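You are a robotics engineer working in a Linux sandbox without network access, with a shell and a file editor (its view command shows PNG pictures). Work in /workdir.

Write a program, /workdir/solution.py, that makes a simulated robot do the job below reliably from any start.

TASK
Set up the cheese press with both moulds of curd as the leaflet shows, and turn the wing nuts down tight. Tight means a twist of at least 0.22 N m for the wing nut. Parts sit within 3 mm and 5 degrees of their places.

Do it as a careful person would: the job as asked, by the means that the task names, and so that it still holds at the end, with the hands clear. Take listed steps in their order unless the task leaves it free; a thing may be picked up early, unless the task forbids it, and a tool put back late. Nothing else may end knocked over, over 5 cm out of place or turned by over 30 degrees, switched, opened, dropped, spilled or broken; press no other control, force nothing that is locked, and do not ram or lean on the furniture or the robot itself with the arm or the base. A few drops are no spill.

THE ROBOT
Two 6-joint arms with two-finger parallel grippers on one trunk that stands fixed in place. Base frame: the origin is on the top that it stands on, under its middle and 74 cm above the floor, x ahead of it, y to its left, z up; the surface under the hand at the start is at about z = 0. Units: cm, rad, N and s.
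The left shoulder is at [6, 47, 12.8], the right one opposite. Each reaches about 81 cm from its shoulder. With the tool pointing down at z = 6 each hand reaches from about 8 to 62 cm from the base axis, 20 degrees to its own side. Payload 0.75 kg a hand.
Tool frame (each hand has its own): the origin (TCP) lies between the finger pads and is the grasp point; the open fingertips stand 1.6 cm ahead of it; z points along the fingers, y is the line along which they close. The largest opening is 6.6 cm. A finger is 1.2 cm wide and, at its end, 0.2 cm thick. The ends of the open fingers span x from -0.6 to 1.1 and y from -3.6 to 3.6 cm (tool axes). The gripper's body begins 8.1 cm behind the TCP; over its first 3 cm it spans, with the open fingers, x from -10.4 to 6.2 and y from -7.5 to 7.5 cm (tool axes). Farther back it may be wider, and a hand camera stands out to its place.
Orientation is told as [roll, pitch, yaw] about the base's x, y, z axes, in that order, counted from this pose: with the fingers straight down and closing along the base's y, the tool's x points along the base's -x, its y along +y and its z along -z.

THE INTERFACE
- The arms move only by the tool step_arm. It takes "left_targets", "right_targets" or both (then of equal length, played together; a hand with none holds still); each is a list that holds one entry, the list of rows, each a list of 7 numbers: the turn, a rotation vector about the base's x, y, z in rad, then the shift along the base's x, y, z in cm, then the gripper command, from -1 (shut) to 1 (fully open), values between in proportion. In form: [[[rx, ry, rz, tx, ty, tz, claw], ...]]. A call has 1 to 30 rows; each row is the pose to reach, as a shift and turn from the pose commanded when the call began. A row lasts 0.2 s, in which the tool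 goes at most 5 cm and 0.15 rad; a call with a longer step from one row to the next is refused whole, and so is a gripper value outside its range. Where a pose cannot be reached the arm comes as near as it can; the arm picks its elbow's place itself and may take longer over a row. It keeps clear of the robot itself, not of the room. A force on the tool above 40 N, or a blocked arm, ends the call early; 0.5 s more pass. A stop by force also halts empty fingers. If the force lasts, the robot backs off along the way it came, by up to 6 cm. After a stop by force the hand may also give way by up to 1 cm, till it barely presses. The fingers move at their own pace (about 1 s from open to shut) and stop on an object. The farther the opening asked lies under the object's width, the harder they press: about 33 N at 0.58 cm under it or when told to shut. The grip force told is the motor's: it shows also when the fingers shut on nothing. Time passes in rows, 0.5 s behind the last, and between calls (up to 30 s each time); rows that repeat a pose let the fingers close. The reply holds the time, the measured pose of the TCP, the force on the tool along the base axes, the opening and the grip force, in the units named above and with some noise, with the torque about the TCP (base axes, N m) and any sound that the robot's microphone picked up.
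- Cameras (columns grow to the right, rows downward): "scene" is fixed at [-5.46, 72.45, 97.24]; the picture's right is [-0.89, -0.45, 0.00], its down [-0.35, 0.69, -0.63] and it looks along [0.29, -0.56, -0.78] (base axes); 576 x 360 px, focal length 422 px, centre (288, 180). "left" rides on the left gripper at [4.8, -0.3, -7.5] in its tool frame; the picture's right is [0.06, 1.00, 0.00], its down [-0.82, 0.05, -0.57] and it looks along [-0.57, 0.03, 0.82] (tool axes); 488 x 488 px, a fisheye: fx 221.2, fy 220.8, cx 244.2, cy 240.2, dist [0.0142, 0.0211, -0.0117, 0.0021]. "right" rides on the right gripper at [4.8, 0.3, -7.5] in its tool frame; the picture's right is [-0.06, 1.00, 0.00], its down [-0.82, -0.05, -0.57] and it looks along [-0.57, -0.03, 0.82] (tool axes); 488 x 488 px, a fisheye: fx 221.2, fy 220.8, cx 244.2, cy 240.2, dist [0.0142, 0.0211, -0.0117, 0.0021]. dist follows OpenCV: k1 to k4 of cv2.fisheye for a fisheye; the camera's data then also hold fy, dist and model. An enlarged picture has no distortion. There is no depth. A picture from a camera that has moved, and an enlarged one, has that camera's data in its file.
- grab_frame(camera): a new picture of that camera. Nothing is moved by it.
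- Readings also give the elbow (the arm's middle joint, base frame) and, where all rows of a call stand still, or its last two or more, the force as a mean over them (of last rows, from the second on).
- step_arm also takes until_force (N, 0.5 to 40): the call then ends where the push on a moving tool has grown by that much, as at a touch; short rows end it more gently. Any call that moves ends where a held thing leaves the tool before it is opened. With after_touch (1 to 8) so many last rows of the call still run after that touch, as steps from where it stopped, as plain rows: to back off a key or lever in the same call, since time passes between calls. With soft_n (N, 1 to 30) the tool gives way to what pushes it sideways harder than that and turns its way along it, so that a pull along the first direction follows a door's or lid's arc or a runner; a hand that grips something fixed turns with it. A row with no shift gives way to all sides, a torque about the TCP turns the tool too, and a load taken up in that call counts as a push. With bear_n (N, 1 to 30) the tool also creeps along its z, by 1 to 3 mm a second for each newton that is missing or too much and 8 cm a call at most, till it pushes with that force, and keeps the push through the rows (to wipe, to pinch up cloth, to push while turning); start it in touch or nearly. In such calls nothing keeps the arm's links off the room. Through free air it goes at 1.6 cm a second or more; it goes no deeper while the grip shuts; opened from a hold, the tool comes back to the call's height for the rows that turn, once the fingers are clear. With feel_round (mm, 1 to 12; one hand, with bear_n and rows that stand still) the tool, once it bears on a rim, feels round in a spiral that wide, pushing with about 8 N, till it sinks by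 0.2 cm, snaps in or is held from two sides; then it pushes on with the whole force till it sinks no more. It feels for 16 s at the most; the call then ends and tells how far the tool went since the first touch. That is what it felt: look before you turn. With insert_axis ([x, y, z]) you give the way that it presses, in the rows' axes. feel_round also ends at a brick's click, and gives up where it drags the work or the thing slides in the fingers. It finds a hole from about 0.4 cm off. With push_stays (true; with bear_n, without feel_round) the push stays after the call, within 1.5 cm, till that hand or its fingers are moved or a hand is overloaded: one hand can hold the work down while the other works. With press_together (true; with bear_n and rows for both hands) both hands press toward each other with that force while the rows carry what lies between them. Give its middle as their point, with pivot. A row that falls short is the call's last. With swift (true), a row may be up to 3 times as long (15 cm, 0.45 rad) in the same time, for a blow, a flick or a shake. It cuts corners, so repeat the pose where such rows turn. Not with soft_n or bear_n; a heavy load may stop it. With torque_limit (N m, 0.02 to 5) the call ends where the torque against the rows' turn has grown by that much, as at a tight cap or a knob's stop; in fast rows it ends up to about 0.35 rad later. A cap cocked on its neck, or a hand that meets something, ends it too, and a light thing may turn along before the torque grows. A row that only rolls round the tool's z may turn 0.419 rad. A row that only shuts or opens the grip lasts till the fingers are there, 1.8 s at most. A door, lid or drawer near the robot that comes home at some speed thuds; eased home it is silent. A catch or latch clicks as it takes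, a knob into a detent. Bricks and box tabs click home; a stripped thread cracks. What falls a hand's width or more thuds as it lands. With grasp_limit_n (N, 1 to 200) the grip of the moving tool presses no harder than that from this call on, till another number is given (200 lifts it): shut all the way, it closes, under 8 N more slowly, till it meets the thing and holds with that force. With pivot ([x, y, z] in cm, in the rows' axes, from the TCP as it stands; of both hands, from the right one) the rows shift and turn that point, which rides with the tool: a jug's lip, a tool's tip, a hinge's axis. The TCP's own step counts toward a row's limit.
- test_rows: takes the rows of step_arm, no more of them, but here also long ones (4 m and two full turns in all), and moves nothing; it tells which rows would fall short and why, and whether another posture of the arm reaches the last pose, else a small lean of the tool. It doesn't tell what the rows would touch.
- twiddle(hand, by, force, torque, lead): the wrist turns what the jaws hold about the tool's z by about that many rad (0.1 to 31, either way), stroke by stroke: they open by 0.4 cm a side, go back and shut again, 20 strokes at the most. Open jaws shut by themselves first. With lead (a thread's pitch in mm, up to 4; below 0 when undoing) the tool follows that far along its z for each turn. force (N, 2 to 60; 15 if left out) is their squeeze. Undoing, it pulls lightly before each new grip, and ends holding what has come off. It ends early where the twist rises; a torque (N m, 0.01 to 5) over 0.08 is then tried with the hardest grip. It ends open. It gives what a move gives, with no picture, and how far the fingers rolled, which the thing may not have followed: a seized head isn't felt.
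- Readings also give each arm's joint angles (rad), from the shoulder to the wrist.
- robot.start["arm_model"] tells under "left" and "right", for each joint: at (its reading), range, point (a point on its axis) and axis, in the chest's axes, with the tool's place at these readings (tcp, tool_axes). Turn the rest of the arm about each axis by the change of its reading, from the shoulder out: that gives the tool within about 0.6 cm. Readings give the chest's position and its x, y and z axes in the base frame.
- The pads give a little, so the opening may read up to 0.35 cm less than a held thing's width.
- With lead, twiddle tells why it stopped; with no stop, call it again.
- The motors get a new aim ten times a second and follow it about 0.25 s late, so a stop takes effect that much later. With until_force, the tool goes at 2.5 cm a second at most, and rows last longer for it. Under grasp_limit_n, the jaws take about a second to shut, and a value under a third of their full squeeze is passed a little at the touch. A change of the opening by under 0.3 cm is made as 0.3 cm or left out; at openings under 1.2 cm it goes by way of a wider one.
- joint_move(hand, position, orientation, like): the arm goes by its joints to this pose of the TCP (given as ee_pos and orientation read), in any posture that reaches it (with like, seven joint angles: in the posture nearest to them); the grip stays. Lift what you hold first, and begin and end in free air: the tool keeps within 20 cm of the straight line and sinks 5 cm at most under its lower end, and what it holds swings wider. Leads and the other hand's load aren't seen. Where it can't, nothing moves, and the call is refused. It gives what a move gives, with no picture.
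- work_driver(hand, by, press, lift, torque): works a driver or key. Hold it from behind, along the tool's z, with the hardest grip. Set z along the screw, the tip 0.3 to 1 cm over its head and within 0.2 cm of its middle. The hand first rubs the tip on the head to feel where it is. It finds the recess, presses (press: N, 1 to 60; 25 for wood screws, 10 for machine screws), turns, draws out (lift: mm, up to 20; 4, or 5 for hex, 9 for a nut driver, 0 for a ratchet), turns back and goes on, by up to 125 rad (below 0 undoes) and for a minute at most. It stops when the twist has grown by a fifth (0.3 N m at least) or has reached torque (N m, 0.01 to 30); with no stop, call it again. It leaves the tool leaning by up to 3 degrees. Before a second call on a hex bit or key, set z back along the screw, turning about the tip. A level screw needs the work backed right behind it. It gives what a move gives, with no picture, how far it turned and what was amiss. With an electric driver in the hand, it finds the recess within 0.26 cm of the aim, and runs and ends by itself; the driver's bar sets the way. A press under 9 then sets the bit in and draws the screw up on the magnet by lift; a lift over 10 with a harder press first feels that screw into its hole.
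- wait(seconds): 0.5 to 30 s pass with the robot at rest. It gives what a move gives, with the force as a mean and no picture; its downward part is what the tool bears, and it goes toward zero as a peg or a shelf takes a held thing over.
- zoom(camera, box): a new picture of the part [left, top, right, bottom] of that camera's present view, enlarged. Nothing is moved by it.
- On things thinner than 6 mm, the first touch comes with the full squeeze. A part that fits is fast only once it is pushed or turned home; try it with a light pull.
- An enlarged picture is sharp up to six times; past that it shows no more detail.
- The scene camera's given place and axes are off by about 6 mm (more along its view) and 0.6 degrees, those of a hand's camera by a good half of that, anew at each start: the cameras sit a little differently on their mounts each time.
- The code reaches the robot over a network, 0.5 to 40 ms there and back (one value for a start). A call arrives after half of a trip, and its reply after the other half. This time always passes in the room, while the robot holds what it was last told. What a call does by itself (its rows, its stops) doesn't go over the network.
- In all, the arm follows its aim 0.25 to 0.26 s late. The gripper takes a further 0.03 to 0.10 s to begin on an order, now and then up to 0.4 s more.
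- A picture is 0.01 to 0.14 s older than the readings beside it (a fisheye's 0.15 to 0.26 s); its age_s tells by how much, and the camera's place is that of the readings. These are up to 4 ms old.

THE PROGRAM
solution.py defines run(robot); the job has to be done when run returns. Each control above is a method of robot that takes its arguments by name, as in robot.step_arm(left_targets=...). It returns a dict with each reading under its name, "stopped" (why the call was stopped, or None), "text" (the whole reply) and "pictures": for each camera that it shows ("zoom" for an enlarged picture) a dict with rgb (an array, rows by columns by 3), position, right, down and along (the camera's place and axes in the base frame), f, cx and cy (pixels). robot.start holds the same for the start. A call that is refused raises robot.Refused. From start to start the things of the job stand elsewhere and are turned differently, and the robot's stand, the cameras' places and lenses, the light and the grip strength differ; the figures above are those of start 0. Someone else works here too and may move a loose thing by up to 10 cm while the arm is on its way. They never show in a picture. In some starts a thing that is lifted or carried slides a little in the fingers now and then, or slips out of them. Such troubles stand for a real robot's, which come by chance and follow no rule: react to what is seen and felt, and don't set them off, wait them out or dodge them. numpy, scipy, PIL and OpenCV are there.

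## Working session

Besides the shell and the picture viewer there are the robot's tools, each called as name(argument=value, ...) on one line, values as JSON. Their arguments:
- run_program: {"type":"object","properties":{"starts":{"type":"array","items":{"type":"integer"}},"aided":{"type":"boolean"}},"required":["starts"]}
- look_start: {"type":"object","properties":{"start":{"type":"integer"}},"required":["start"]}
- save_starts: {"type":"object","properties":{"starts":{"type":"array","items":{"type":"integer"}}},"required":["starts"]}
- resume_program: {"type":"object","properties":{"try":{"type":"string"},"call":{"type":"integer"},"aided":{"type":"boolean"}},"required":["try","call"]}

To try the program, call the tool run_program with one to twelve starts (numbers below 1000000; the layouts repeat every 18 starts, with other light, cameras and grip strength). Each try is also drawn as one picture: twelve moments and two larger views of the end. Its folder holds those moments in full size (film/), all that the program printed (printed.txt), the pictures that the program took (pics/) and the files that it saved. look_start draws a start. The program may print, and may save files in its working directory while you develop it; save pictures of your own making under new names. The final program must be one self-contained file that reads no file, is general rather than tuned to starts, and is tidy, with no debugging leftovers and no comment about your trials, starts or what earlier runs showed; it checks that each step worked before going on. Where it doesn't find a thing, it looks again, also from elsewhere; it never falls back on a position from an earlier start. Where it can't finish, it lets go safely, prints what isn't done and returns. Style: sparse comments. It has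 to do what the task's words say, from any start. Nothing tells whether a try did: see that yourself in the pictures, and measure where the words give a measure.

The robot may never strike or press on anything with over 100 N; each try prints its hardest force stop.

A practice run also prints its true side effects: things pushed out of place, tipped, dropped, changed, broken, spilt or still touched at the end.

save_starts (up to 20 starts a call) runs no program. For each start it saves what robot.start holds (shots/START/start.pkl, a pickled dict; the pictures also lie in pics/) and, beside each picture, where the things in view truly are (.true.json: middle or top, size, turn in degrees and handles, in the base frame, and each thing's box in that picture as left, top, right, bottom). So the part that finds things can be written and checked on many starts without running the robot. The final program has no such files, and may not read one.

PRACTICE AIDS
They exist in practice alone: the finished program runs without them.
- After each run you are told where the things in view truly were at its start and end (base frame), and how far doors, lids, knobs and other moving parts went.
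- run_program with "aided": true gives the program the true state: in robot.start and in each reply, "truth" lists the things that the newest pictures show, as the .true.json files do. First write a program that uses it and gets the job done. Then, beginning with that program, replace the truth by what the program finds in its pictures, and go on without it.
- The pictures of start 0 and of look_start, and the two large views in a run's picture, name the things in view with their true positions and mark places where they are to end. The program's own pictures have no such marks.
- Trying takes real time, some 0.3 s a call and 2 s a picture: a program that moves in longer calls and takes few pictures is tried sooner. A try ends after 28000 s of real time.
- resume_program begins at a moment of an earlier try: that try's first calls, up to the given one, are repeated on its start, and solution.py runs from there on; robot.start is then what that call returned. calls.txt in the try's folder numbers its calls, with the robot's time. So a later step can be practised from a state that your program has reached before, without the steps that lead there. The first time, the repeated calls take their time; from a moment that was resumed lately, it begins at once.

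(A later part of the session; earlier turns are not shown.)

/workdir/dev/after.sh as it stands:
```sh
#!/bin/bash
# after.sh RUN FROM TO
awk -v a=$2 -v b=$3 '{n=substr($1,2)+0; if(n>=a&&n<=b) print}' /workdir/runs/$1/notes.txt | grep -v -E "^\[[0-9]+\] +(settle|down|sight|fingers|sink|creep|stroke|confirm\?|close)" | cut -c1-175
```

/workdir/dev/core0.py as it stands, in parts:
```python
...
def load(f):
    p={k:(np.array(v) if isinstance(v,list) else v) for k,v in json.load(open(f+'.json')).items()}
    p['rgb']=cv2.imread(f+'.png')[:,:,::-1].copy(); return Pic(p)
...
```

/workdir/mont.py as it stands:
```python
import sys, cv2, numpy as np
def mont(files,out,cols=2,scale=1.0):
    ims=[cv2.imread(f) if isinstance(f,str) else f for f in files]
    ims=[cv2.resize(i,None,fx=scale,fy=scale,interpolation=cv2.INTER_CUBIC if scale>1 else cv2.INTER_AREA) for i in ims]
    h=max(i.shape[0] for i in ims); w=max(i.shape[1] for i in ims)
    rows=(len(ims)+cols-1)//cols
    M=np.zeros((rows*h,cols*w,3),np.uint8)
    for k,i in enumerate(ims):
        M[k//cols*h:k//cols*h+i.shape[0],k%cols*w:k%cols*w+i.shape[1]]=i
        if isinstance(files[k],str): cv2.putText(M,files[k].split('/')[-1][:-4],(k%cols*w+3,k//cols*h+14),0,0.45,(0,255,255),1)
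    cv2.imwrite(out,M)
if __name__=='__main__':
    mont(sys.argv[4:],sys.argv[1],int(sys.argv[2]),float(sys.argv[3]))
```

```bash
cd /workdir && dev/after.sh 023_start144 335 440; echo; dev/after.sh 023_start145 335 375; echo; dev/after.sh 023_start147 360 410
```

```text
[336] entry 6.92 [-0.43 -0.09  0.06] [ 0.08 -0.04  6.78] [-0.7 -1.  -0.8]
[353] placed bar 0.81 85 [-0.26  0.01 -0.08] [ 0.    0.08 -0.12] true [25.0, 0.0, 10.2] y-90 t180
[353] plan spring right 1.50 2.15 lean 0.00 0.00  [ 25.04 -22.57   2.71]
[358] confirm spring [ 24.95 -22.87   1.36] 0.00 0.38 0.82 0.90 true [24.3, -23.1, 1.5] y-100 t0
[363] take [-0.18 -0.07 -0.29]
[366] hold spring 2.05 0.73 52 [-0.09 -0.74 -0.03] [-0.06 -0.02 -0.12]
[369] DROP spring [ 26.1  -10.89  19.88] [11.18  0.62 19.88]
[371] trouble dropped
[375] placed spring 0.15 60 [1.76 1.1  0.  ] [-0.04  0.16 -0.03] true [20.5, -17.8, 1.1] y38 t90
[378] placed spring 0.10 58 [ 0.26  0.11 -0.  ] [0.08 0.01 0.03] true [20.5, -17.8, 1.1] y38 t90
[381] placed spring 0.19 59 [-1.21 -1.28 -0.  ] [ 0.09 -0.01  0.07] true [20.5, -17.8, 1.1] y38 t90
[384] sized spring [ 20.98 -17.44   1.12] -144.54 92.30 0.83 0.70 true [20.5, -17.8, 1.1] y38 t90
[384] plan spring right 13.34 2.15 lean 52.70 35.07  [ 21.8  -18.62   1.95]
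[390] sized spring [ 21.22 -17.79   1.33] -148.50 102.77 0.64 0.41 true [20.5, -17.8, 1.1] y38 t90
[390] trouble the spring is not where it was
[395] confirm spring [ 20.8  -17.41   1.37] 128.66 0.40 0.59 0.54 true [20.5, -17.8, 1.1] y38 t90
[396] sized spring [ 21.17 -17.29   1.09] -50.47 88.82 0.78 0.47 true [20.5, -17.8, 1.1] y38 t90
[397] sized spring [ 21.12 -17.29   1.08] -50.99 89.52 0.80 0.60 true [20.5, -17.8, 1.1] y38 t90
[398] sized spring [ 21.17 -17.28   1.1 ] -50.22 88.31 0.79 0.52 true [20.5, -17.8, 1.1] y38 t90
[399] sized spring [ 20.78 -17.59   1.11] 127.87 86.94 0.81 0.53 true [20.5, -17.8, 1.1] y38 t90
[400] sized spring [ 20.81 -17.63   1.12] 126.69 87.06 0.80 0.54 true [20.5, -17.8, 1.1] y38 t90
[401] sized spring [ 20.82 -17.63   1.11] 126.39 87.05 0.80 0.61 true [20.5, -17.8, 1.1] y38 t90
[402] sized spring [ 20.78 -17.62   1.11] 127.15 86.95 0.80 0.55 true [20.5, -17.8, 1.1] y38 t90
[405] confirm spring [ 20.79 -17.73   1.36] 126.87 0.54 0.55 0.46 true [20.5, -17.8, 1.1] y38 t90
[406] sized spring [ 21.12 -17.35   1.24] -51.23 97.90 0.80 0.49 true [20.5, -17.8, 1.1] y38 t90
[407] sized spring [ 21.17 -17.43   1.24] -45.32 97.92 0.80 0.47 true [20.5, -17.8, 1.1] y38 t90
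[408] sized spring [ 20.94 -17.46   1.12] -140.06 92.14 0.77 0.59 true [20.5, -17.8, 1.1] y38 t90
[409] sized spring [ 20.92 -17.48   1.12] -140.08 92.14 0.77 0.60 true [20.5, -17.8, 1.1] y38 t90
[410] sized spring [ 20.95 -17.46   1.12] -140.02 92.13 0.77 0.59 true [20.5, -17.8, 1.1] y38 t90
[411] sized spring [ 20.91 -17.52   1.12] -140.01 92.12 0.75 0.61 true [20.5, -17.8, 1.1] y38 t90
[414] sized spring [ 21.35 -17.91   1.23] 129.66 97.65 0.78 0.65 true [20.5, -17.8, 1.1] y38 t90
[414] plan spring right 12.11 2.15 lean 57.35 25.11  [ 20.37 -18.72   2.25]
[419] sized spring [ 20.86 -17.74   1.17] 124.02 83.01 0.72 0.43 true [20.5, -17.8, 1.1] y38 t90
[419] trouble the spring is not where it was
[425] confirm spring [ 20.88 -17.51   1.18] 129.81 0.26 0.57 0.49 true [20.5, -17.8, 1.1] y38 t90
[426] sized spring [ 15.5  -22.79   1.03] 17.17 0.00 0.68 0.83 true [15.0, -23.0, 1.5] y-104 t0
[426] plan spring right 1.97 2.15 lean 0.00 0.00  [ 15.49 -22.54   2.56]
[430] confirm spring [ 18.13 -30.27   1.27] 0.00 0.43 0.81 0.81 true [17.5, -30.5, 1.5] y-103 t0
[430] trouble the spring is not where it was
[430] plan spring right 1.44 2.15 lean 0.00 0.00  [ 18.2  -30.04   2.8 ]
[433] confirm spring [ 18.15 -30.36   1.3 ] 0.00 0.81 0.83 0.85 true [17.5, -30.5, 1.5] y-103 t0
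[439] take [ 0.03 -0.04 -0.02]

[340] placed follower 1.00 38 [-0.01 -0.02 -0.  ] [0.02 0.06 0.21] true [30.0, 14.0, 7.2] y-52 t0
[340] plan bar right 6.06 3.60 lean 0.00 0.00 relay [12.  9.] [50.39 -9.74  2.02]
[347] confirm bar [50.2  -9.76  0.95] 66.47 0.09 0.91 0.91 true [49.8, -10.4, 1.0] y-114 t0
[352] take [-0.2  -0.   -0.25]
[356] hold bar 3.55 0.89 74 [-0.01 -0.71  0.13] [-0.12  0.01 -0.1 ]
[360] DROP bar [12.98  6.58 17.4 ] [-3.66 17.16 17.4 ]
[362] trouble dropped
[367] sized bar [15.27  5.94  2.01] 93.70 84.43 0.96 0.96 true [15.0, 6.1, 1.8] y-87 t90
[367] trouble no hand can bring the bar to its place
[369] sized bar [15.36  6.13  2.  ] 93.55 88.43 0.97 0.97 true [15.0, 6.1, 1.8] y-87 t90
[369] trouble no hand can bring the bar to its place
[371] sized bar [15.07  6.31  1.99] 93.54 89.79 0.95 0.95 true [15.0, 6.1, 1.8] y-87 t90
[371] trouble no hand can bring the bar to its place
[373] sized bar [15.08  6.86  2.16] 93.52 87.39 0.95 0.95 true [15.0, 6.1, 1.8] y-87 t90
[373] trouble no hand can bring the bar to its place
[375] sized bar [15.18  6.2   2.45] 93.85 86.41 0.96 0.96 true [15.0, 6.1, 1.8] y-87 t90
[375] trouble no hand can bring the bar to its place

[360] take [-0.06  0.14 -0.2 ]
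[363] hold follower 2.64 0.90 61 [-0.28 -0.43  0.01] [ 0.02  0.01 -0.02]
[366] DROP follower [26.96 -1.88 10.38] [-1.88 -2.31 10.38]
[368] trouble dropped
[376] sized follower [24.62  3.98  7.56] 13.31 2.31 0.76 0.86 true [24.8, 4.0, 7.2] y-83 t0
[376] plan follower right 5.99 2.80 lean 0.00 2.31  [24.68  4.15  9.8 ]
[381] trouble the follower is not where it was
[385] sized follower [24.55  4.09  7.31] -17.03 4.91 0.78 0.90 true [24.8, 4.0, 7.2] y-83 t0
[385] plan follower left 7.34 2.80 lean 10.00 5.95  [24.33  4.01  9.63]
[392] trouble the follower is not where it was
[397] sized follower [28.53  1.    6.43] -93.12 106.66 0.50 0.62 true [27.8, 0.6, 4.9] y159 t81
[400] sized follower [24.65  4.03  7.78] -8.44 9.56 0.82 0.73 true [24.8, 4.0, 7.2] y-83 t0
[400] plan follower left 5.85 2.80 lean 10.00 0.91  [24.22  4.06 10.07]
[403] trouble the follower is not where it was
[408] sized follower [24.54  4.03  6.25] -17.39 179.06 0.99 0.98 true [24.8, 4.0, 7.2] y-83 t0
[408] trouble no hand can bring the follower to its place
```

```bash
cd /workdir && dev/after.sh 023_start148 195 300; echo; dev/after.sh 023_start146 670 780;  echo; dev/after.sh 023_start146 800 900
```

```text
[197] hold mould 5.66 0.74 94 [-0.1  -0.55 -0.05] [-0.14  0.07 -0.05]
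[199] DROP mould [32.97  4.42 11.77] [-9.83  7.94 11.77]
[201] trouble dropped
[205] sized mould [26.92  1.41 10.88] 179.00 94.42 0.86 0.80 true [25.0, -1.0, 4.8] y23 t0
[205] plan mould left 14.19 5.80 lean 59.42 35.23 relay [39. -9.] [26.96  3.49 11.59]
[209] sized mould [26.02  0.9  10.24] 179.38 92.21 0.87 0.87 true [25.0, -1.0, 4.8] y23 t0
[216] take [-0.04  0.06 -0.22]
[231] hold mould 0.59 0.56 50 [1.86 1.81 0.49] [ 1.07 -0.52  1.03]
[231] trouble the mould does not lie well in the fingers
[244] entry 0 [-0.47  1.18 -0.2 ] [-0.74  0.25  0.06] [ 0.6 -0.1  2.2]
[252] sized mould [31.58 32.49  3.57] -6.90 28.28 0.49 0.31 true [53.8, 11.5, 3.2] y23 t89
[253] sized mould [22.1   7.07  9.83] 178.39 106.98 0.80 0.79 true [25.0, -1.0, 4.8] y23 t0
[253] plan mould left 16.67 5.80 lean 71.98 35.82 relay [21. 27.] [21.92  8.64 10.58]
[255] trouble the mould is not where it was
[259] sized mould [23.8   0.97 11.07] -179.88 92.29 0.86 0.84 true [25.0, -1.0, 4.8] y23 t0
[259] plan mould left 12.44 5.80 lean 57.29 35.00 relay [39. -6.] [23.79  3.07 11.82]
[262] trouble the mould is not where it was
[267] sized mould [22.52  0.07 10.32] -0.80 95.81 0.64 0.58 true [25.0, -1.0, 4.8] y23 t0
[268] sized mould [21.88 -0.55 11.09] 92.73 78.80 0.60 0.47 true [25.0, -1.0, 4.8] y23 t0
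[271] sized mould [26.43  0.68 11.09] -0.14 90.68 0.71 0.64 true [25.0, -1.0, 4.8] y23 t0
[272] sized mould [26.83  0.01 12.22] -90.78 93.02 0.64 0.65 true [25.0, -1.0, 4.8] y23 t0
[272] plan mould right 14.61 5.80 lean 58.02 36.54 relay [ 45. -24.] [24.74 -0.17 12.95]
[278] sized mould [26.15 -0.92  8.84] -94.66 103.11 0.58 0.55 true [25.0, -1.0, 4.8] y23 t0
[278] trouble the mould is not where it was
[283] sized mould [26.34 -2.47 11.86] -90.73 96.53 0.68 0.65 true [25.0, -1.0, 4.8] y23 t0
[283] plan mould right 13.47 5.80 lean 61.53 35.65 relay [ 45. -24.] [24.27 -2.59 12.52]
[288] sized mould [25.26 -2.88 12.07] -92.25 103.26 0.69 0.62 true [25.0, -1.0, 4.8] y23 t0
[288] trouble the mould is not where it was
[292] sized mould [26.39 -2.76 12.04] -90.57 95.90 0.59 0.64 true [25.0, -1.0, 4.8] y23 t0
[293] sized mould [24.97 -1.39  4.76] -6.47 0.07 0.70 0.91 true [25.0, -1.0, 4.8] y23 t0
[293] plan mould right 4.58 5.80 lean 10.00 10.06  [25.25 -1.74  6.97]
[295] trouble the mould is not where it was
[298] sized mould [31.96 33.15  3.35] 2.25 77.78 0.56 0.35 true [53.8, 11.5, 3.2] y23 t89

[671] take [-0.03 -0.   -0.05]
[674] hold wing nut 4.29 0.66 80 [-0.05  0.53  0.42] [-0.09  0.02  0.08]
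[675] DROP wing nut [ 36.99 -32.51   7.91] [32.44  6.19  7.91]
[677] trouble dropped
[681] confirm wing nut [ 36.96 -32.48   1.16] -6.38 0.56 0.66 0.80 true [36.2, -32.5, 1.3] y-7 t0
[681] plan wing nut right 1.03 4.32 lean 0.00 0.00  [ 36.96 -32.49   2.4 ]
[685] confirm wing nut [ 37.18 -32.55   1.42] -7.06 0.11 0.71 0.83 true [36.2, -32.5, 1.3] y-7 t0
[691] take [-0.07 -0.07 -0.23]
[694] hold wing nut 4.29 0.73 80 [0.05 0.83 0.11] [ 0.02 -0.    0.02]
[697] hold wing nut 4.29 0.84 79 [-0.57 -0.61 -0.64] [ 0.02 -0.   -0.06]
[698] seat press 0.95 124 [ 0.05  0.07 -0.02]
[714] first 2.79 [-0.07 -0.03  0.68] [1.5 0.7 4.3] [0.04 0.21 0.08]  [30.0, -10.8, 17.1] 175 0
[717] pull -0.01 [ 6.9  9.6 -9.6] 4.26 [30.0, -10.8, 17.1] 175 0
[739] wings 0.77 [ 30.93 -10.81  15.94] 69.16

[801] hold wing nut 1.74 0.77 64 [ 0.48 -1.69 -2.12] [-0.04 -0.01 -0.21]
[803] DROP wing nut [15.61 -4.17  2.56] [  4.11 -15.19   2.56]
[805] trouble dropped
[809] confirm wing nut [17.67 -4.47  1.28] 53.51 0.17 0.41 0.23 true [17.7, -4.9, 0.8] y-118 t119
[810] sized wing nut [18.03 -4.67  1.02] 63.11 85.08 0.51 0.30 true [17.7, -4.9, 0.8] y-118 t119
[811] sized wing nut [18.1  -4.67  1.07] 53.91 82.52 0.48 0.39 true [17.7, -4.9, 0.8] y-118 t119
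[812] sized wing nut [19.17 -5.2   0.91] -117.06 99.29 0.51 0.43 true [17.7, -4.9, 0.8] y-118 t119
[813] sized wing nut [19.16 -5.2   0.89] -118.58 106.37 0.53 0.36 true [17.7, -4.9, 0.8] y-118 t119
[814] sized wing nut [17.41 -6.03  1.04] 83.67 83.76 0.49 0.41 true [17.7, -4.9, 0.8] y-118 t119
[815] sized wing nut [17.41 -5.99  1.04] 84.24 83.82 0.46 0.42 true [17.7, -4.9, 0.8] y-118 t119
[816] sized wing nut [19.14 -5.22  0.9 ] -115.71 101.66 0.54 0.38 true [17.7, -4.9, 0.8] y-118 t119
[821] sized wing nut [19.3  -5.32  1.01] -121.44 85.66 0.56 0.57 true [17.7, -4.9, 0.8] y-118 t119
[822] sized wing nut [19.26 -5.31  1.01] -116.41 85.68 0.57 0.55 true [17.7, -4.9, 0.8] y-118 t119
[823] sized wing nut [18.52 -3.61  1.13] 15.80 94.94 0.52 0.27 true [17.7, -4.9, 0.8] y-118 t119
[824] sized wing nut [27.48  2.94  9.78] 89.37 76.49 0.52 0.54 true [17.7, -4.9, 0.8] y-118 t119
[827] sized wing nut [56.43 -3.88  2.19] -40.82 80.94 0.53 0.56 true [30.0, -10.8, 16.5] y107 t0
[828] sized wing nut [18.06 -4.79  1.14] 57.63 78.62 0.61 0.50 true [17.7, -4.9, 0.8] y-118 t119
[829] sized wing nut [18.07 -4.76  1.14] 56.87 78.85 0.61 0.50 true [17.7, -4.9, 0.8] y-118 t119
[835] sized wing nut [5.5  0.43 3.05] -81.06 82.87 0.62 0.56 true [17.7, -4.9, 0.8] y-118 t119
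[840] confirm wing nut [17.66 -4.57  1.24] 78.98 0.12 0.44 0.25 true [17.7, -4.9, 0.8] y-118 t119
[843] confirm wing nut [ 17.13 -48.46   1.12] 90.21 0.63 0.45 0.31 true [30.0, -10.8, 16.5] y107 t0
[844] sized wing nut [ 16.94 -48.55   1.61] -93.78 94.37 0.52 0.49 true [30.0, -10.8, 16.5] y107 t0
[845] sized wing nut [18.88 -5.97  1.56] -118.99 84.36 0.62 0.41 true [17.7, -4.9, 0.8] y-118 t119
[846] sized wing nut [17.39 -5.49  1.08] 100.48 81.68 0.45 0.36 true [17.7, -4.9, 0.8] y-118 t119
[847] sized wing nut [ 16.17 -49.7    1.96] 55.63 140.75 0.41 0.47 true [30.0, -10.8, 16.5] y107 t0
[848] sized wing nut [ 16.01 -49.82   2.  ] 51.36 141.66 0.41 0.30 true [30.0, -10.8, 16.5] y107 t0
[851] sized wing nut [28.33 -1.59  7.  ] 76.93 172.39 0.55 0.30 true [17.7, -4.9, 0.8] y-118 t119
[852] sized wing nut [28.06 -1.6   8.06] 85.75 173.49 0.44 0.42 true [30.0, -10.8, 16.5] y107 t0
[853] sized wing nut [28.39 -6.85  6.18] 104.63 169.24 0.57 0.35 true [30.0, -10.8, 16.5] y107 t0
[854] sized wing nut [28.55 -6.99  5.78] 113.72 179.43 0.61 0.52 true [30.0, -10.8, 16.5] y107 t0
[859] confirm wing nut [19.99 -3.34  1.15] 80.07 0.18 0.44 0.34 true [17.7, -4.9, 0.8] y-118 t119
[860] sized wing nut [28.22  1.91  7.42] 93.70 162.46 0.53 0.32 true [17.7, -4.9, 0.8] y-118 t119
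[865] sized wing nut [ 29.81 -14.59   2.15] 163.68 141.48 0.41 0.50 true [30.0, -10.8, 16.5] y107 t0
[866] sized wing nut [ 29.84 -14.62   2.05] 160.82 148.13 0.41 0.43 true [30.0, -10.8, 16.5] y107 t0
[867] sized wing nut [ 29.93 -14.57   2.02] -14.49 149.50 0.42 0.51 true [30.0, -10.8, 16.5] y107 t0
[868] sized wing nut [ 27.54 -13.73   2.61] 2.60 108.04 0.51 0.44 true [17.7, -4.9, 0.8] y-118 t119
[869] sized wing nut [ 29.04 -12.9    1.39] 0.09 12.15 0.42 0.33 true [17.7, -4.9, 0.8] y-118 t119
[870] sized wing nut [ 28.86 -12.97   1.49] 0.33 24.98 0.47 0.41 true [17.7, -4.9, 0.8] y-118 t119
[871] sized wing nut [ 32.61 -13.17   1.52] 172.55 28.83 0.54 0.42 true [30.0, -10.8, 16.5] y107 t0
[872] sized wing nut [ 31.69 -14.53   2.02] 18.33 149.37 0.47 0.48 true [30.0, -10.8, 16.5] y107 t0
[875] sized wing nut [ 13.   -38.36   1.22] 135.33 0.00 0.44 0.33 true [17.7, -4.9, 0.8] y-118 t119
[876] sized wing nut [ 15.31 -40.69   1.33] 134.69 175.64 0.42 0.34 true [17.7, -4.9, 0.8] y-118 t119
[877] sized wing nut [ 14.44 -39.79   1.6 ] 134.07 167.58 0.47 0.34 true [17.7, -4.9, 0.8] y-118 t119
[878] sized wing nut [ 14.73 -40.11   1.25] 134.89 176.65 0.51 0.42 true [17.7, -4.9, 0.8] y-118 t119
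[879] sized wing nut [  0.55 -38.88   1.46] 38.40 172.76 0.73 0.24 true [17.7, -4.9, 0.8] y-118 t119
[880] sized wing nut [ 15.53 -40.88   1.48] 134.48 171.70 0.43 0.38 true [17.7, -4.9, 0.8] y-118 t119
[881] sized wing nut [  1.58 -39.09   1.35] 75.34 173.23 0.68 0.28 true [17.7, -4.9, 0.8] y-118 t119
[882] sized wing nut [ 14.36 -39.74   1.31] 134.70 175.86 0.48 0.43 true [17.7, -4.9, 0.8] y-118 t119
[885] sized wing nut [38.08 -6.66  4.82] 90.01 177.64 0.62 0.39 true [30.0, -10.8, 16.5] y107 t0
[886] sized wing nut [36.69 -6.92  1.99] 120.19 151.02 0.48 0.36 true [30.0, -10.8, 16.5] y107 t0
[887] sized wing nut [37.61 -9.52  1.32] 90.14 176.59 0.57 0.53 true [30.0, -10.8, 16.5] y107 t0
[888] sized wing nut [37.75 -9.68  1.23] 83.17 0.00 0.45 0.55 true [30.0, -10.8, 16.5] y107 t0
[889] sized wing nut [37.71 -8.19  1.23] 84.20 0.00 0.47 0.59 true [30.0, -10.8, 16.5] y107 t0
[889] trouble no hand can bring the wing nut to its place
[892] sized wing nut [28.51  1.   10.49] 88.28 156.98 0.58 0.52 true [30.0, -10.8, 16.5] y107 t0
[893] sized wing nut [35.07 -3.34  3.16] 94.82 178.15 0.45 0.44 true [30.0, -10.8, 16.5] y107 t0
[894] sized wing nut [35.07 -3.67  3.83] 94.90 177.81 0.50 0.43 true [30.0, -10.8, 16.5] y107 t0
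[895] sized wing nut [35.08 -3.7   4.23] 94.92 177.56 0.53 0.51 true [30.0, -10.8, 16.5] y107 t0
[896] sized wing nut [35.27 -3.31  3.51] 88.90 1.13 0.54 0.47 true [30.0, -10.8, 16.5] y107 t0
[897] sized wing nut [35.07 -3.62  3.99] 94.50 175.31 0.51 0.49 true [30.0, -10.8, 16.5] y107 t0
[898] sized wing nut [33.29 -0.25 10.08] 73.88 165.82 0.55 0.42 true [30.0, -10.8, 16.5] y107 t0
```

```bash
cd /workdir && cat dev/slips.py; for r in 019 020 021 022 023; do python dev/slips.py $r 2>&1 | cut -c1-200; done; ls runs | cut -d_ -f1 | uniq -c | tr '\n' ' '
```

```text
import sys,pickle,glob,numpy as np,re
for run in sorted(glob.glob(f'/workdir/runs/{sys.argv[1]}*')):
    try: L=pickle.load(open(run+'/log.pkl','rb'))
    except Exception: continue
    out=[]
    for n,name,k,r in L[1:]:
        h=[l for l in r.get('text','').split('\n') if l.startswith('heard')]
        if (r.get('stopped') and 'torque' not in r['stopped']) or h: out.append((n,(r.get('stopped') or '')[:64],h))
    print(run.split('/')[-1],out)
    for l in open(run+'/notes.txt'):
        m=re.match(r'\[(\d+)\] hold (.*?) ([\d.]+) ([\d.]+) \d+ \[(.*?)\] \[(.*?)\]',l)
        if m:
            a,d=[np.array(m[i].split(),float) for i in (5,6)]
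            if np.abs(a).max()>2.5 or np.abs(d).max()>0.25 or float(m[4])<0.6: print('   ',l.strip())
019_start0 []
020_start0 []
021_start132 [(838, 'stopped in row 3 (left hand): the held thing left the tool; the ', [])]
    [297] hold follower 2.64 0.77 59 [-0.56 -1.09 -0.02] [-0.21  0.04 -0.28]
    [518] hold spring 2.14 0.72 64 [ 0.21 -2.68  0.06] [-0.03  0.02 -0.27]
    [555] hold spring 2.08 0.56 62 [ 1.37 -3.19 -0.01] [-0.08 -0.07 -0.02]
    [686] hold wing nut 4.28 0.73 77 [ 0.04 -0.28  0.18] [ 0.06  0.01 -0.26]
021_start133 []
    [329] hold spring 2.13 0.69 64 [  0.67 -11.17  -0.14] [-0.51 -0.01  0.1 ]
    [472] hold wing nut 4.28 0.59 79 [0.27 0.43 0.35] [ 0.01 -0.    0.04]
    [565] hold wing nut 1.76 0.73 67 [ 0.47 -0.58 -3.11] [ 0.05  0.03 -0.04]
021_start134 [(232, 'stopped in row 3 (left hand): the held thing left the tool; the ', []), (569, 'stopped in row 3 (right hand): the held thing left the tool; the', []), (718, 'stopped in row 19 (ri
    [302] hold follower 2.63 0.81 60 [ 0.04  0.25 -0.01] [ 0.13 -0.01 -0.99]
    [387] hold bar 3.55 0.83 72 [-0.09 -0.66  0.25] [ 0.32 -0.02 -0.07]
    [570] hold wing nut 1.78 0.64 52 [-0.77 -0.79  6.73] [ 0.24 -0.05  1.81]
021_start135 [(672, 'stopped in row 4 (left hand): the held thing left the tool; the ', [])]
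    [116] hold mould 5.71 0.77 84 [-0.08 -0.74 -0.02] [-0.26  0.04 -0.24]
    [236] hold follower 2.63 0.54 63 [-0.55  7.15 -0.02] [ 0.53  0.07 -0.25]
    [398] hold spring 2.07 0.66 61 [-0.79 -2.36  0.  ] [-0.15 -0.02 -0.27]
    [489] hold collar 2.38 0.82 50 [0.07 2.39 0.06] [ 0.14  0.03 -0.26]
021_start136 [(231, 'stopped in row 4 (left hand): the held thing left the tool; the ', [])]
    [103] hold whey pan 0.23 0.81 131 [ 0.81 -0.15  0.14] [-0.    0.01  0.75]
021_start137 [(76, 'stopped in row 7 (left hand): the held thing left the tool; the ', []), (412, 'stopped in row 18 (left hand): the held thing left the tool; the', ['heard: thud']), (537, 'stopped i
    [90] hold whey pan 0.24 0.69 136 [-0.43 -3.11 -0.25] [-0.08  0.02 -0.05]
    [92] hold whey pan 0.24 0.71 136 [2.73 0.   0.28] [-0.06 -0.13  0.13]
    [372] hold spring 2.07 0.65 66 [ 0.52 -4.31  0.03] [ 0.01  0.01 -0.14]
    [473] hold collar 2.48 0.82 62 [-0.47  0.68 -0.02] [-0.26  0.   -0.07]
    [476] hold collar 2.38 0.83 52 [-0.69  2.71 -0.01] [-0.04  0.01  0.09]
022_start138 [(572, 'stopped in row 24 (right hand): the held thing left the tool; th', []), (642, 'stopped in row 18 (right hand): the held thing left the tool; th', [])]
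    [292] hold follower 2.66 0.51 78 [-0.11  3.07 -0.02] [ 0.03 -0.    0.1 ]
    [408] hold spring 2.14 0.57 58 [-0.28 -0.58  0.  ] [ 0.03  0.04 -0.17]
    [412] hold spring 2.14 0.63 62 [ 0.   -4.04 -2.66] [-0.18 -0.01 -0.05]
    [697] hold wing nut 1.78 0.78 73 [-0.23  0.33  0.31] [ 0.18 -0.04 -0.33]
022_start139 [(564, 'stopped in row 13 (right hand): the held thing left the tool; th', [])]
    [280] hold follower 2.64 0.65 60 [ 0.75  3.7  -0.16] [ 0.11 -0.02  0.03]
    [362] hold spring 2.12 0.70 65 [  0.76 -12.68   1.36] [-0.63 -0.03  0.15]
    [591] hold wing nut 1.76 0.81 70 [-0.23 -1.04 -3.01] [ 0.04 -0.01 -0.13]
022_start140 [(407, 'stopped in row 5 (right hand): the held thing left the tool; the', []), (565, 'stopped in row 9 (right hand): the held thing left the tool; the', [])]
    [230] hold follower 2.64 0.61 61 [1.32 1.8  4.47] [ 0.01 -0.    0.09]
    [301] hold spring 2.12 0.71 64 [-0.27 -1.17 -1.83] [-0.14 -0.02 -0.26]
    [339] hold spring 2.06 0.59 65 [-0.22 -2.5  -1.6 ] [-0.09 -0.01 -0.37]
    [375] hold collar 2.38 0.78 52 [-0.85  2.54  0.08] [ 0.03 -0.02 -0.08]
022_start141 []
    [123] hold mould 5.75 0.79 87 [-0.25 -1.01 -0.01] [-0.16  0.05 -0.3 ]
    [205] hold follower 2.63 0.91 58 [-0.07 -0.78 -0.03] [ 0.02  0.03 -0.32]
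    [238] hold follower 2.65 0.90 59 [-0.02 -0.68 -0.03] [ 0.01  0.03 -0.33]
    [351] hold spring 2.08 0.67 58 [-0.69 -0.6   4.82] [-0.12  0.04  0.01]
    [355] hold spring 2.08 0.69 63 [ 0.74 -3.36 -4.81] [-0.11 -0.02 -0.17]
    [392] hold spring 2.13 0.69 57 [-0.73 -1.64 -5.35] [ 0.1   0.04 -0.29]
    [490] hold wing nut 4.29 0.59 77 [-0.05  0.11  0.3 ] [-0.09  0.03 -0.18]
    [597] hold wing nut 4.29 0.66 78 [ 0.26 -0.01 -0.02] [ 0.1   0.02 -0.28]
022_start142 []
    [269] hold follower 2.65 0.62 69 [1.75 2.71 0.5 ] [ 0.05 -0.03 -0.  ]
022_start143 [(166, 'stopped in row 11 (left hand): the held thing left the tool; the', ['heard: thud'])]
    [235] hold follower 2.62 0.89 63 [-0.43 -0.7   0.  ] [0.01 0.04 0.48]
    [358] hold spring 2.14 0.74 58 [-0.06 -0.87  2.64] [-0.14  0.04 -0.26]
    [550] hold wing nut 4.28 0.76 77 [0.03 1.15 0.03] [-0.04  0.05 -0.36]
    [649] hold wing nut 4.28 0.82 78 [ 0.36 -0.63  0.46] [ 0.06  0.04 -0.4 ]
023_start144 [(285, '', ['heard: thud']), (370, '', ['heard: thud'])]
    [300] hold bar 3.58 0.87 73 [-0.13 -0.55 -0.09] [-0.19 -0.04 -0.31]
023_start145 [(361, '', ['heard: thud'])]
    [82] hold whey pan 0.22 0.78 164 [-1.09 -3.21 -0.2 ] [-0.08  0.02 -0.09]
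    [89] hold whey pan 0.22 0.78 164 [ 0.8   3.22 -0.26] [ 0.06  0.   -0.01]
023_start146 [(395, '', ['heard: thud']), (455, '', ['heard: thud']), (676, '', ['heard: thud']), (734, 'stopped in row 17 (right hand): the held thing left the tool; th', [])]
    [473] hold spring 2.14 0.65 66 [-0.75 -8.78 -1.84] [-0.62  0.04 -0.21]
    [477] hold spring 2.14 0.62 65 [ 0.61 -4.57 -1.18] [-0.29 -0.01  0.12]
    [479] hold spring 2.14 0.60 66 [ 1.17  5.07 -0.02] [ 0.29 -0.07 -0.1 ]
    [499] hold spring 2.14 0.62 67 [ 0.04 -3.3  -0.82] [-0.   -0.01 -0.13]
    [536] hold spring 2.14 0.57 57 [ 0.   -0.79  0.56] [ 0.17 -0.02  0.07]
023_start147 []
023_start148 [(200, '', ['heard: thud']), (219, 'stopped in row 3 (left hand): the force on the tool passed its l', []), (221, 'stopped in row 3 (left hand): the force on the tool passed its l', []), 
    [82] hold whey pan 0.22 0.70 148 [0.5  1.1  0.28] [ 0.12 -0.04  0.6 ]
    [231] hold mould 0.59 0.56 50 [1.86 1.81 0.49] [ 1.07 -0.52  1.03]
    [324] hold mould 5.92 0.74 89 [ 8.48 23.49 -1.18] [ 1.78 -0.53 -0.17]
    [367] hold follower 2.66 0.84 68 [-0.17 -0.77 -0.03] [-0.04  0.06  0.63]
023_start149 [(202, '', ['heard: thud']), (340, '', ['heard: thud']), (525, '', ['heard: thud']), (589, '', ['heard: thud']), (840, 'stopped in row 13 (left hand): the held thing left the tool; the', 
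    [286] hold follower 2.66 0.83 68 [ 0.11 -1.27 -0.05] [-0.25  0.02 -0.26]
    [299] hold follower 2.66 0.62 63 [ 2.78 -2.14  3.63] [-0.19 -0.09  0.07]
    [301] hold follower 2.66 0.56 62 [-0.06 -0.82  2.66] [-0.07  0.03  0.05]
    [423] hold spring 2.04 0.73 51 [ 1.21 -0.98 -0.69] [-0.26 -0.1  -0.27]
    [554] hold collar 2.40 0.78 53 [-1.92 21.47 -4.45] [ 0.21 -0.01 -0.2 ]
      1 002       1 003       3 004       3 005       1 006       9 007       9 008       1 009       1 010       1 011       1 012       1 013       1 014       1 015       1 016       1 017       6 018       1 019       1 020       6 021       6 022       6 023 
```

```bash
cd /workdir && python mont.py tmp/m.png 4 0.75 runs/023_start144/s0384_confirm.jpg runs/023_start144/s0390_confirm.jpg runs/023_start144/s0397_confirm.jpg runs/023_start144/s0411_confirm.jpg runs/023_start146/s0821_confirm.jpg runs/023_start146/s0828_confirm.jpg runs/023_start147/s0397_confirm.jpg runs/023_start148/s0205_confirm.jpg
```

```text
(no output)
```

View /workdir/tmp/m.png

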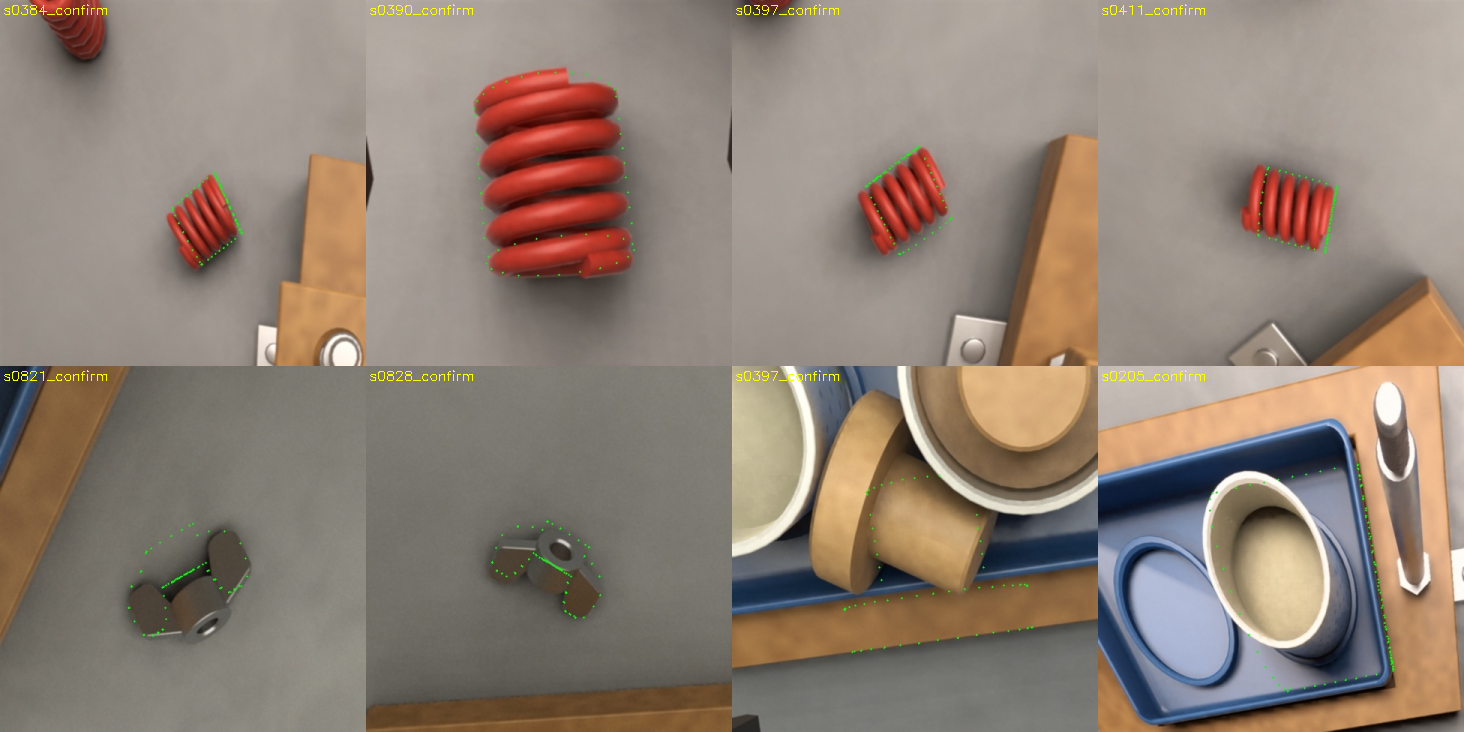

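```bash
cd /workdir && awk '{n=substr($1,2)+0; if(n>=439&&n<=500) print}' runs/023_start144/notes.txt | grep -v -E "settle|confirm\?" | cut -c1-150; cat dev/blob.py; python - <<'E'
import pickle
L=pickle.load(open('/workdir/runs/023_start144/log.pkl','rb'))
last=None
for e in L[430:520]:
    t=[(x['name'],x['centre'],x['tilt']) for x in e[3].get('truth',[]) if x['name'] in('press bar',)]
    if t and t!=last: print(e[0],t); last=t
print(L[384][3]['truth'][0])
E
```

```text
[439] take [ 0.03 -0.04 -0.02]
[442] hold spring 2.07 0.73 64 [-0.27 -1.16 -0.  ] [-0.15 -0.01 -0.22]
[445] hold spring 2.07 0.68 64 [-0.02  0.29  0.03] [-0.01  0.01  0.04]
[446] seat press 0.78 94 [ 0.02 -0.    0.03]
[447]  close 0.89 45 [-0.03 -0.02  0.03]
[451] entry 4.92 [-0.19 -0.28 -0.02] [ 0.04 -0.16  4.71] [-0.4 -0.7  0.9]
[452]   down 0.00 [-0.03 -0.12  4.12] [0.4 0.3 0.2] 
[453]   down 0.00 [ 0.08 -0.14  3.36] [-0.1  0.8  1.7] 
[454]   down 0.00 [-0.   -0.05  2.66] [1.6 0.3 1.3] 
[455]   down 0.00 [-0.01 -0.08  1.95] [2.6 1.2 1.9] 
[456]   down 0.00 [ 0.03 -0.11  1.29] [2.3 2.4 2.1] 
[457]   down 0.00 [ 0.06 -0.12  0.67] [3.1 3.8 2.4] 
[458]   down 0.00 [ 0.05 -0.13  0.18] [3.3 2.8 1.3] 
[459]   down 0.00 [ 0.07 -0.11 -0.11] [2.5 2.2 4.6] 
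[460]   down 0.06 [ 0.03 -0.08 -0.3 ] [1.3 1.1 7.7] 
[461]   down 0.22 [ 0.03 -0.1  -0.39] [ 1.8  0.2 12.7] 
[465] placed spring 0.69 58 [1.38 1.68 0.  ] [-0.01 -0.04  0.  ] true [25.0, -10.8, 12.3] y-117 t4
[465] plan spring right 5.85 2.15 lean 0.00 0.00 relay [12. -6.] [ 15.51 -22.46   2.76]
[469] trouble the spring is not where it was
[473] sized spring [ 21.03 -17.76   1.32] -145.88 102.43 0.74 0.61 true [20.5, -17.8, 1.1] y38 t90
[474] sized spring [ 21.39 -17.68   1.34] -37.93 103.70 0.77 0.44 true [20.5, -17.8, 1.1] y38 t90
[475] sized spring [ 21.03 -17.76   1.33] -146.03 102.58 0.67 0.62 true [20.5, -17.8, 1.1] y38 t90
[476] sized spring [ 20.84 -17.6    1.51] 46.56 113.12 0.73 0.59 true [20.5, -17.8, 1.1] y38 t90
[477] sized spring [ 21.54 -18.35   1.31] 51.85 18.25 0.53 0.55 true [20.5, -17.8, 1.1] y38 t90
[480] confirm spring [ 20.77 -17.8    1.32] 128.66 0.20 0.52 0.43 true [20.5, -17.8, 1.1] y38 t90
[481] sized spring [ 20.9  -17.65   1.15] -141.22 93.74 0.70 0.70 true [20.5, -17.8, 1.1] y38 t90
[481] plan spring right 12.48 2.15 lean 51.26 35.08  [ 21.84 -18.75   2.  ]
[486] sized spring [ 21.24 -17.75   1.38] -142.48 105.62 0.64 0.48 true [20.5, -17.8, 1.1] y38 t90
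[486] trouble the spring is not where it was
[491] confirm spring [ 21.13 -17.79   1.3 ] 135.00 0.11 0.52 0.49 true [20.5, -17.8, 1.1] y38 t90
[492] sized spring [ 21.18 -17.26   1.08] -50.12 89.10 0.80 0.49 true [20.5, -17.8, 1.1] y38 t90
[493] sized spring [ 21.18 -17.27   1.08] -50.20 89.14 0.81 0.51 true [20.5, -17.8, 1.1] y38 t90
[494] sized spring [ 21.19 -17.24   1.08] -48.38 89.35 0.78 0.46 true [20.5, -17.8, 1.1] y38 t90
[495] sized spring [ 20.82 -17.63   1.12] 126.89 86.34 0.75 0.56 true [20.5, -17.8, 1.1] y38 t90
[496] sized spring [ 20.77 -17.59   1.13] 129.01 86.72 0.75 0.56 true [20.5, -17.8, 1.1] y38 t90
[499] confirm spring [ 21.1  -18.15   1.28] 128.66 0.82 0.54 0.46 true [20.5, -17.8, 1.1] y38 t90
[500] sized spring [ 21.13 -17.42   1.25] -57.15 98.46 0.80 0.48 true [20.5, -17.8, 1.1] y38 t90
import sys,pickle,base64
S=pickle.load(open(f'/workdir/runs/{sys.argv[1]}/states.pkl','rb'))
if len(sys.argv)<3: print(list(S))
else: open('/workdir/dev/state.py','w').write('\n_BLOB = '+repr(base64.b64encode(pickle.dumps(S[int(sys.argv[2])])))+'\n')
430 [('press bar', [25.0, 0.0, 10.2], 180)]
459 [('press bar', [25.0, -0.1, 10.3], 179)]
460 [('press bar', [25.0, 0.0, 10.4], 177)]
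461 [('press bar', [25.0, 0.0, 10.5], 176)]
{'name': 'whey pan', 'centre': [24.9, 0.1, 3.0], 'size': [17.0, 10.0, 2.4], 'yaw': -90.0, 'tilt': 0, 'foot_top_z': [1.8, 4.2], 'handles': [[20.1, 0.1, 3.6]]}
```

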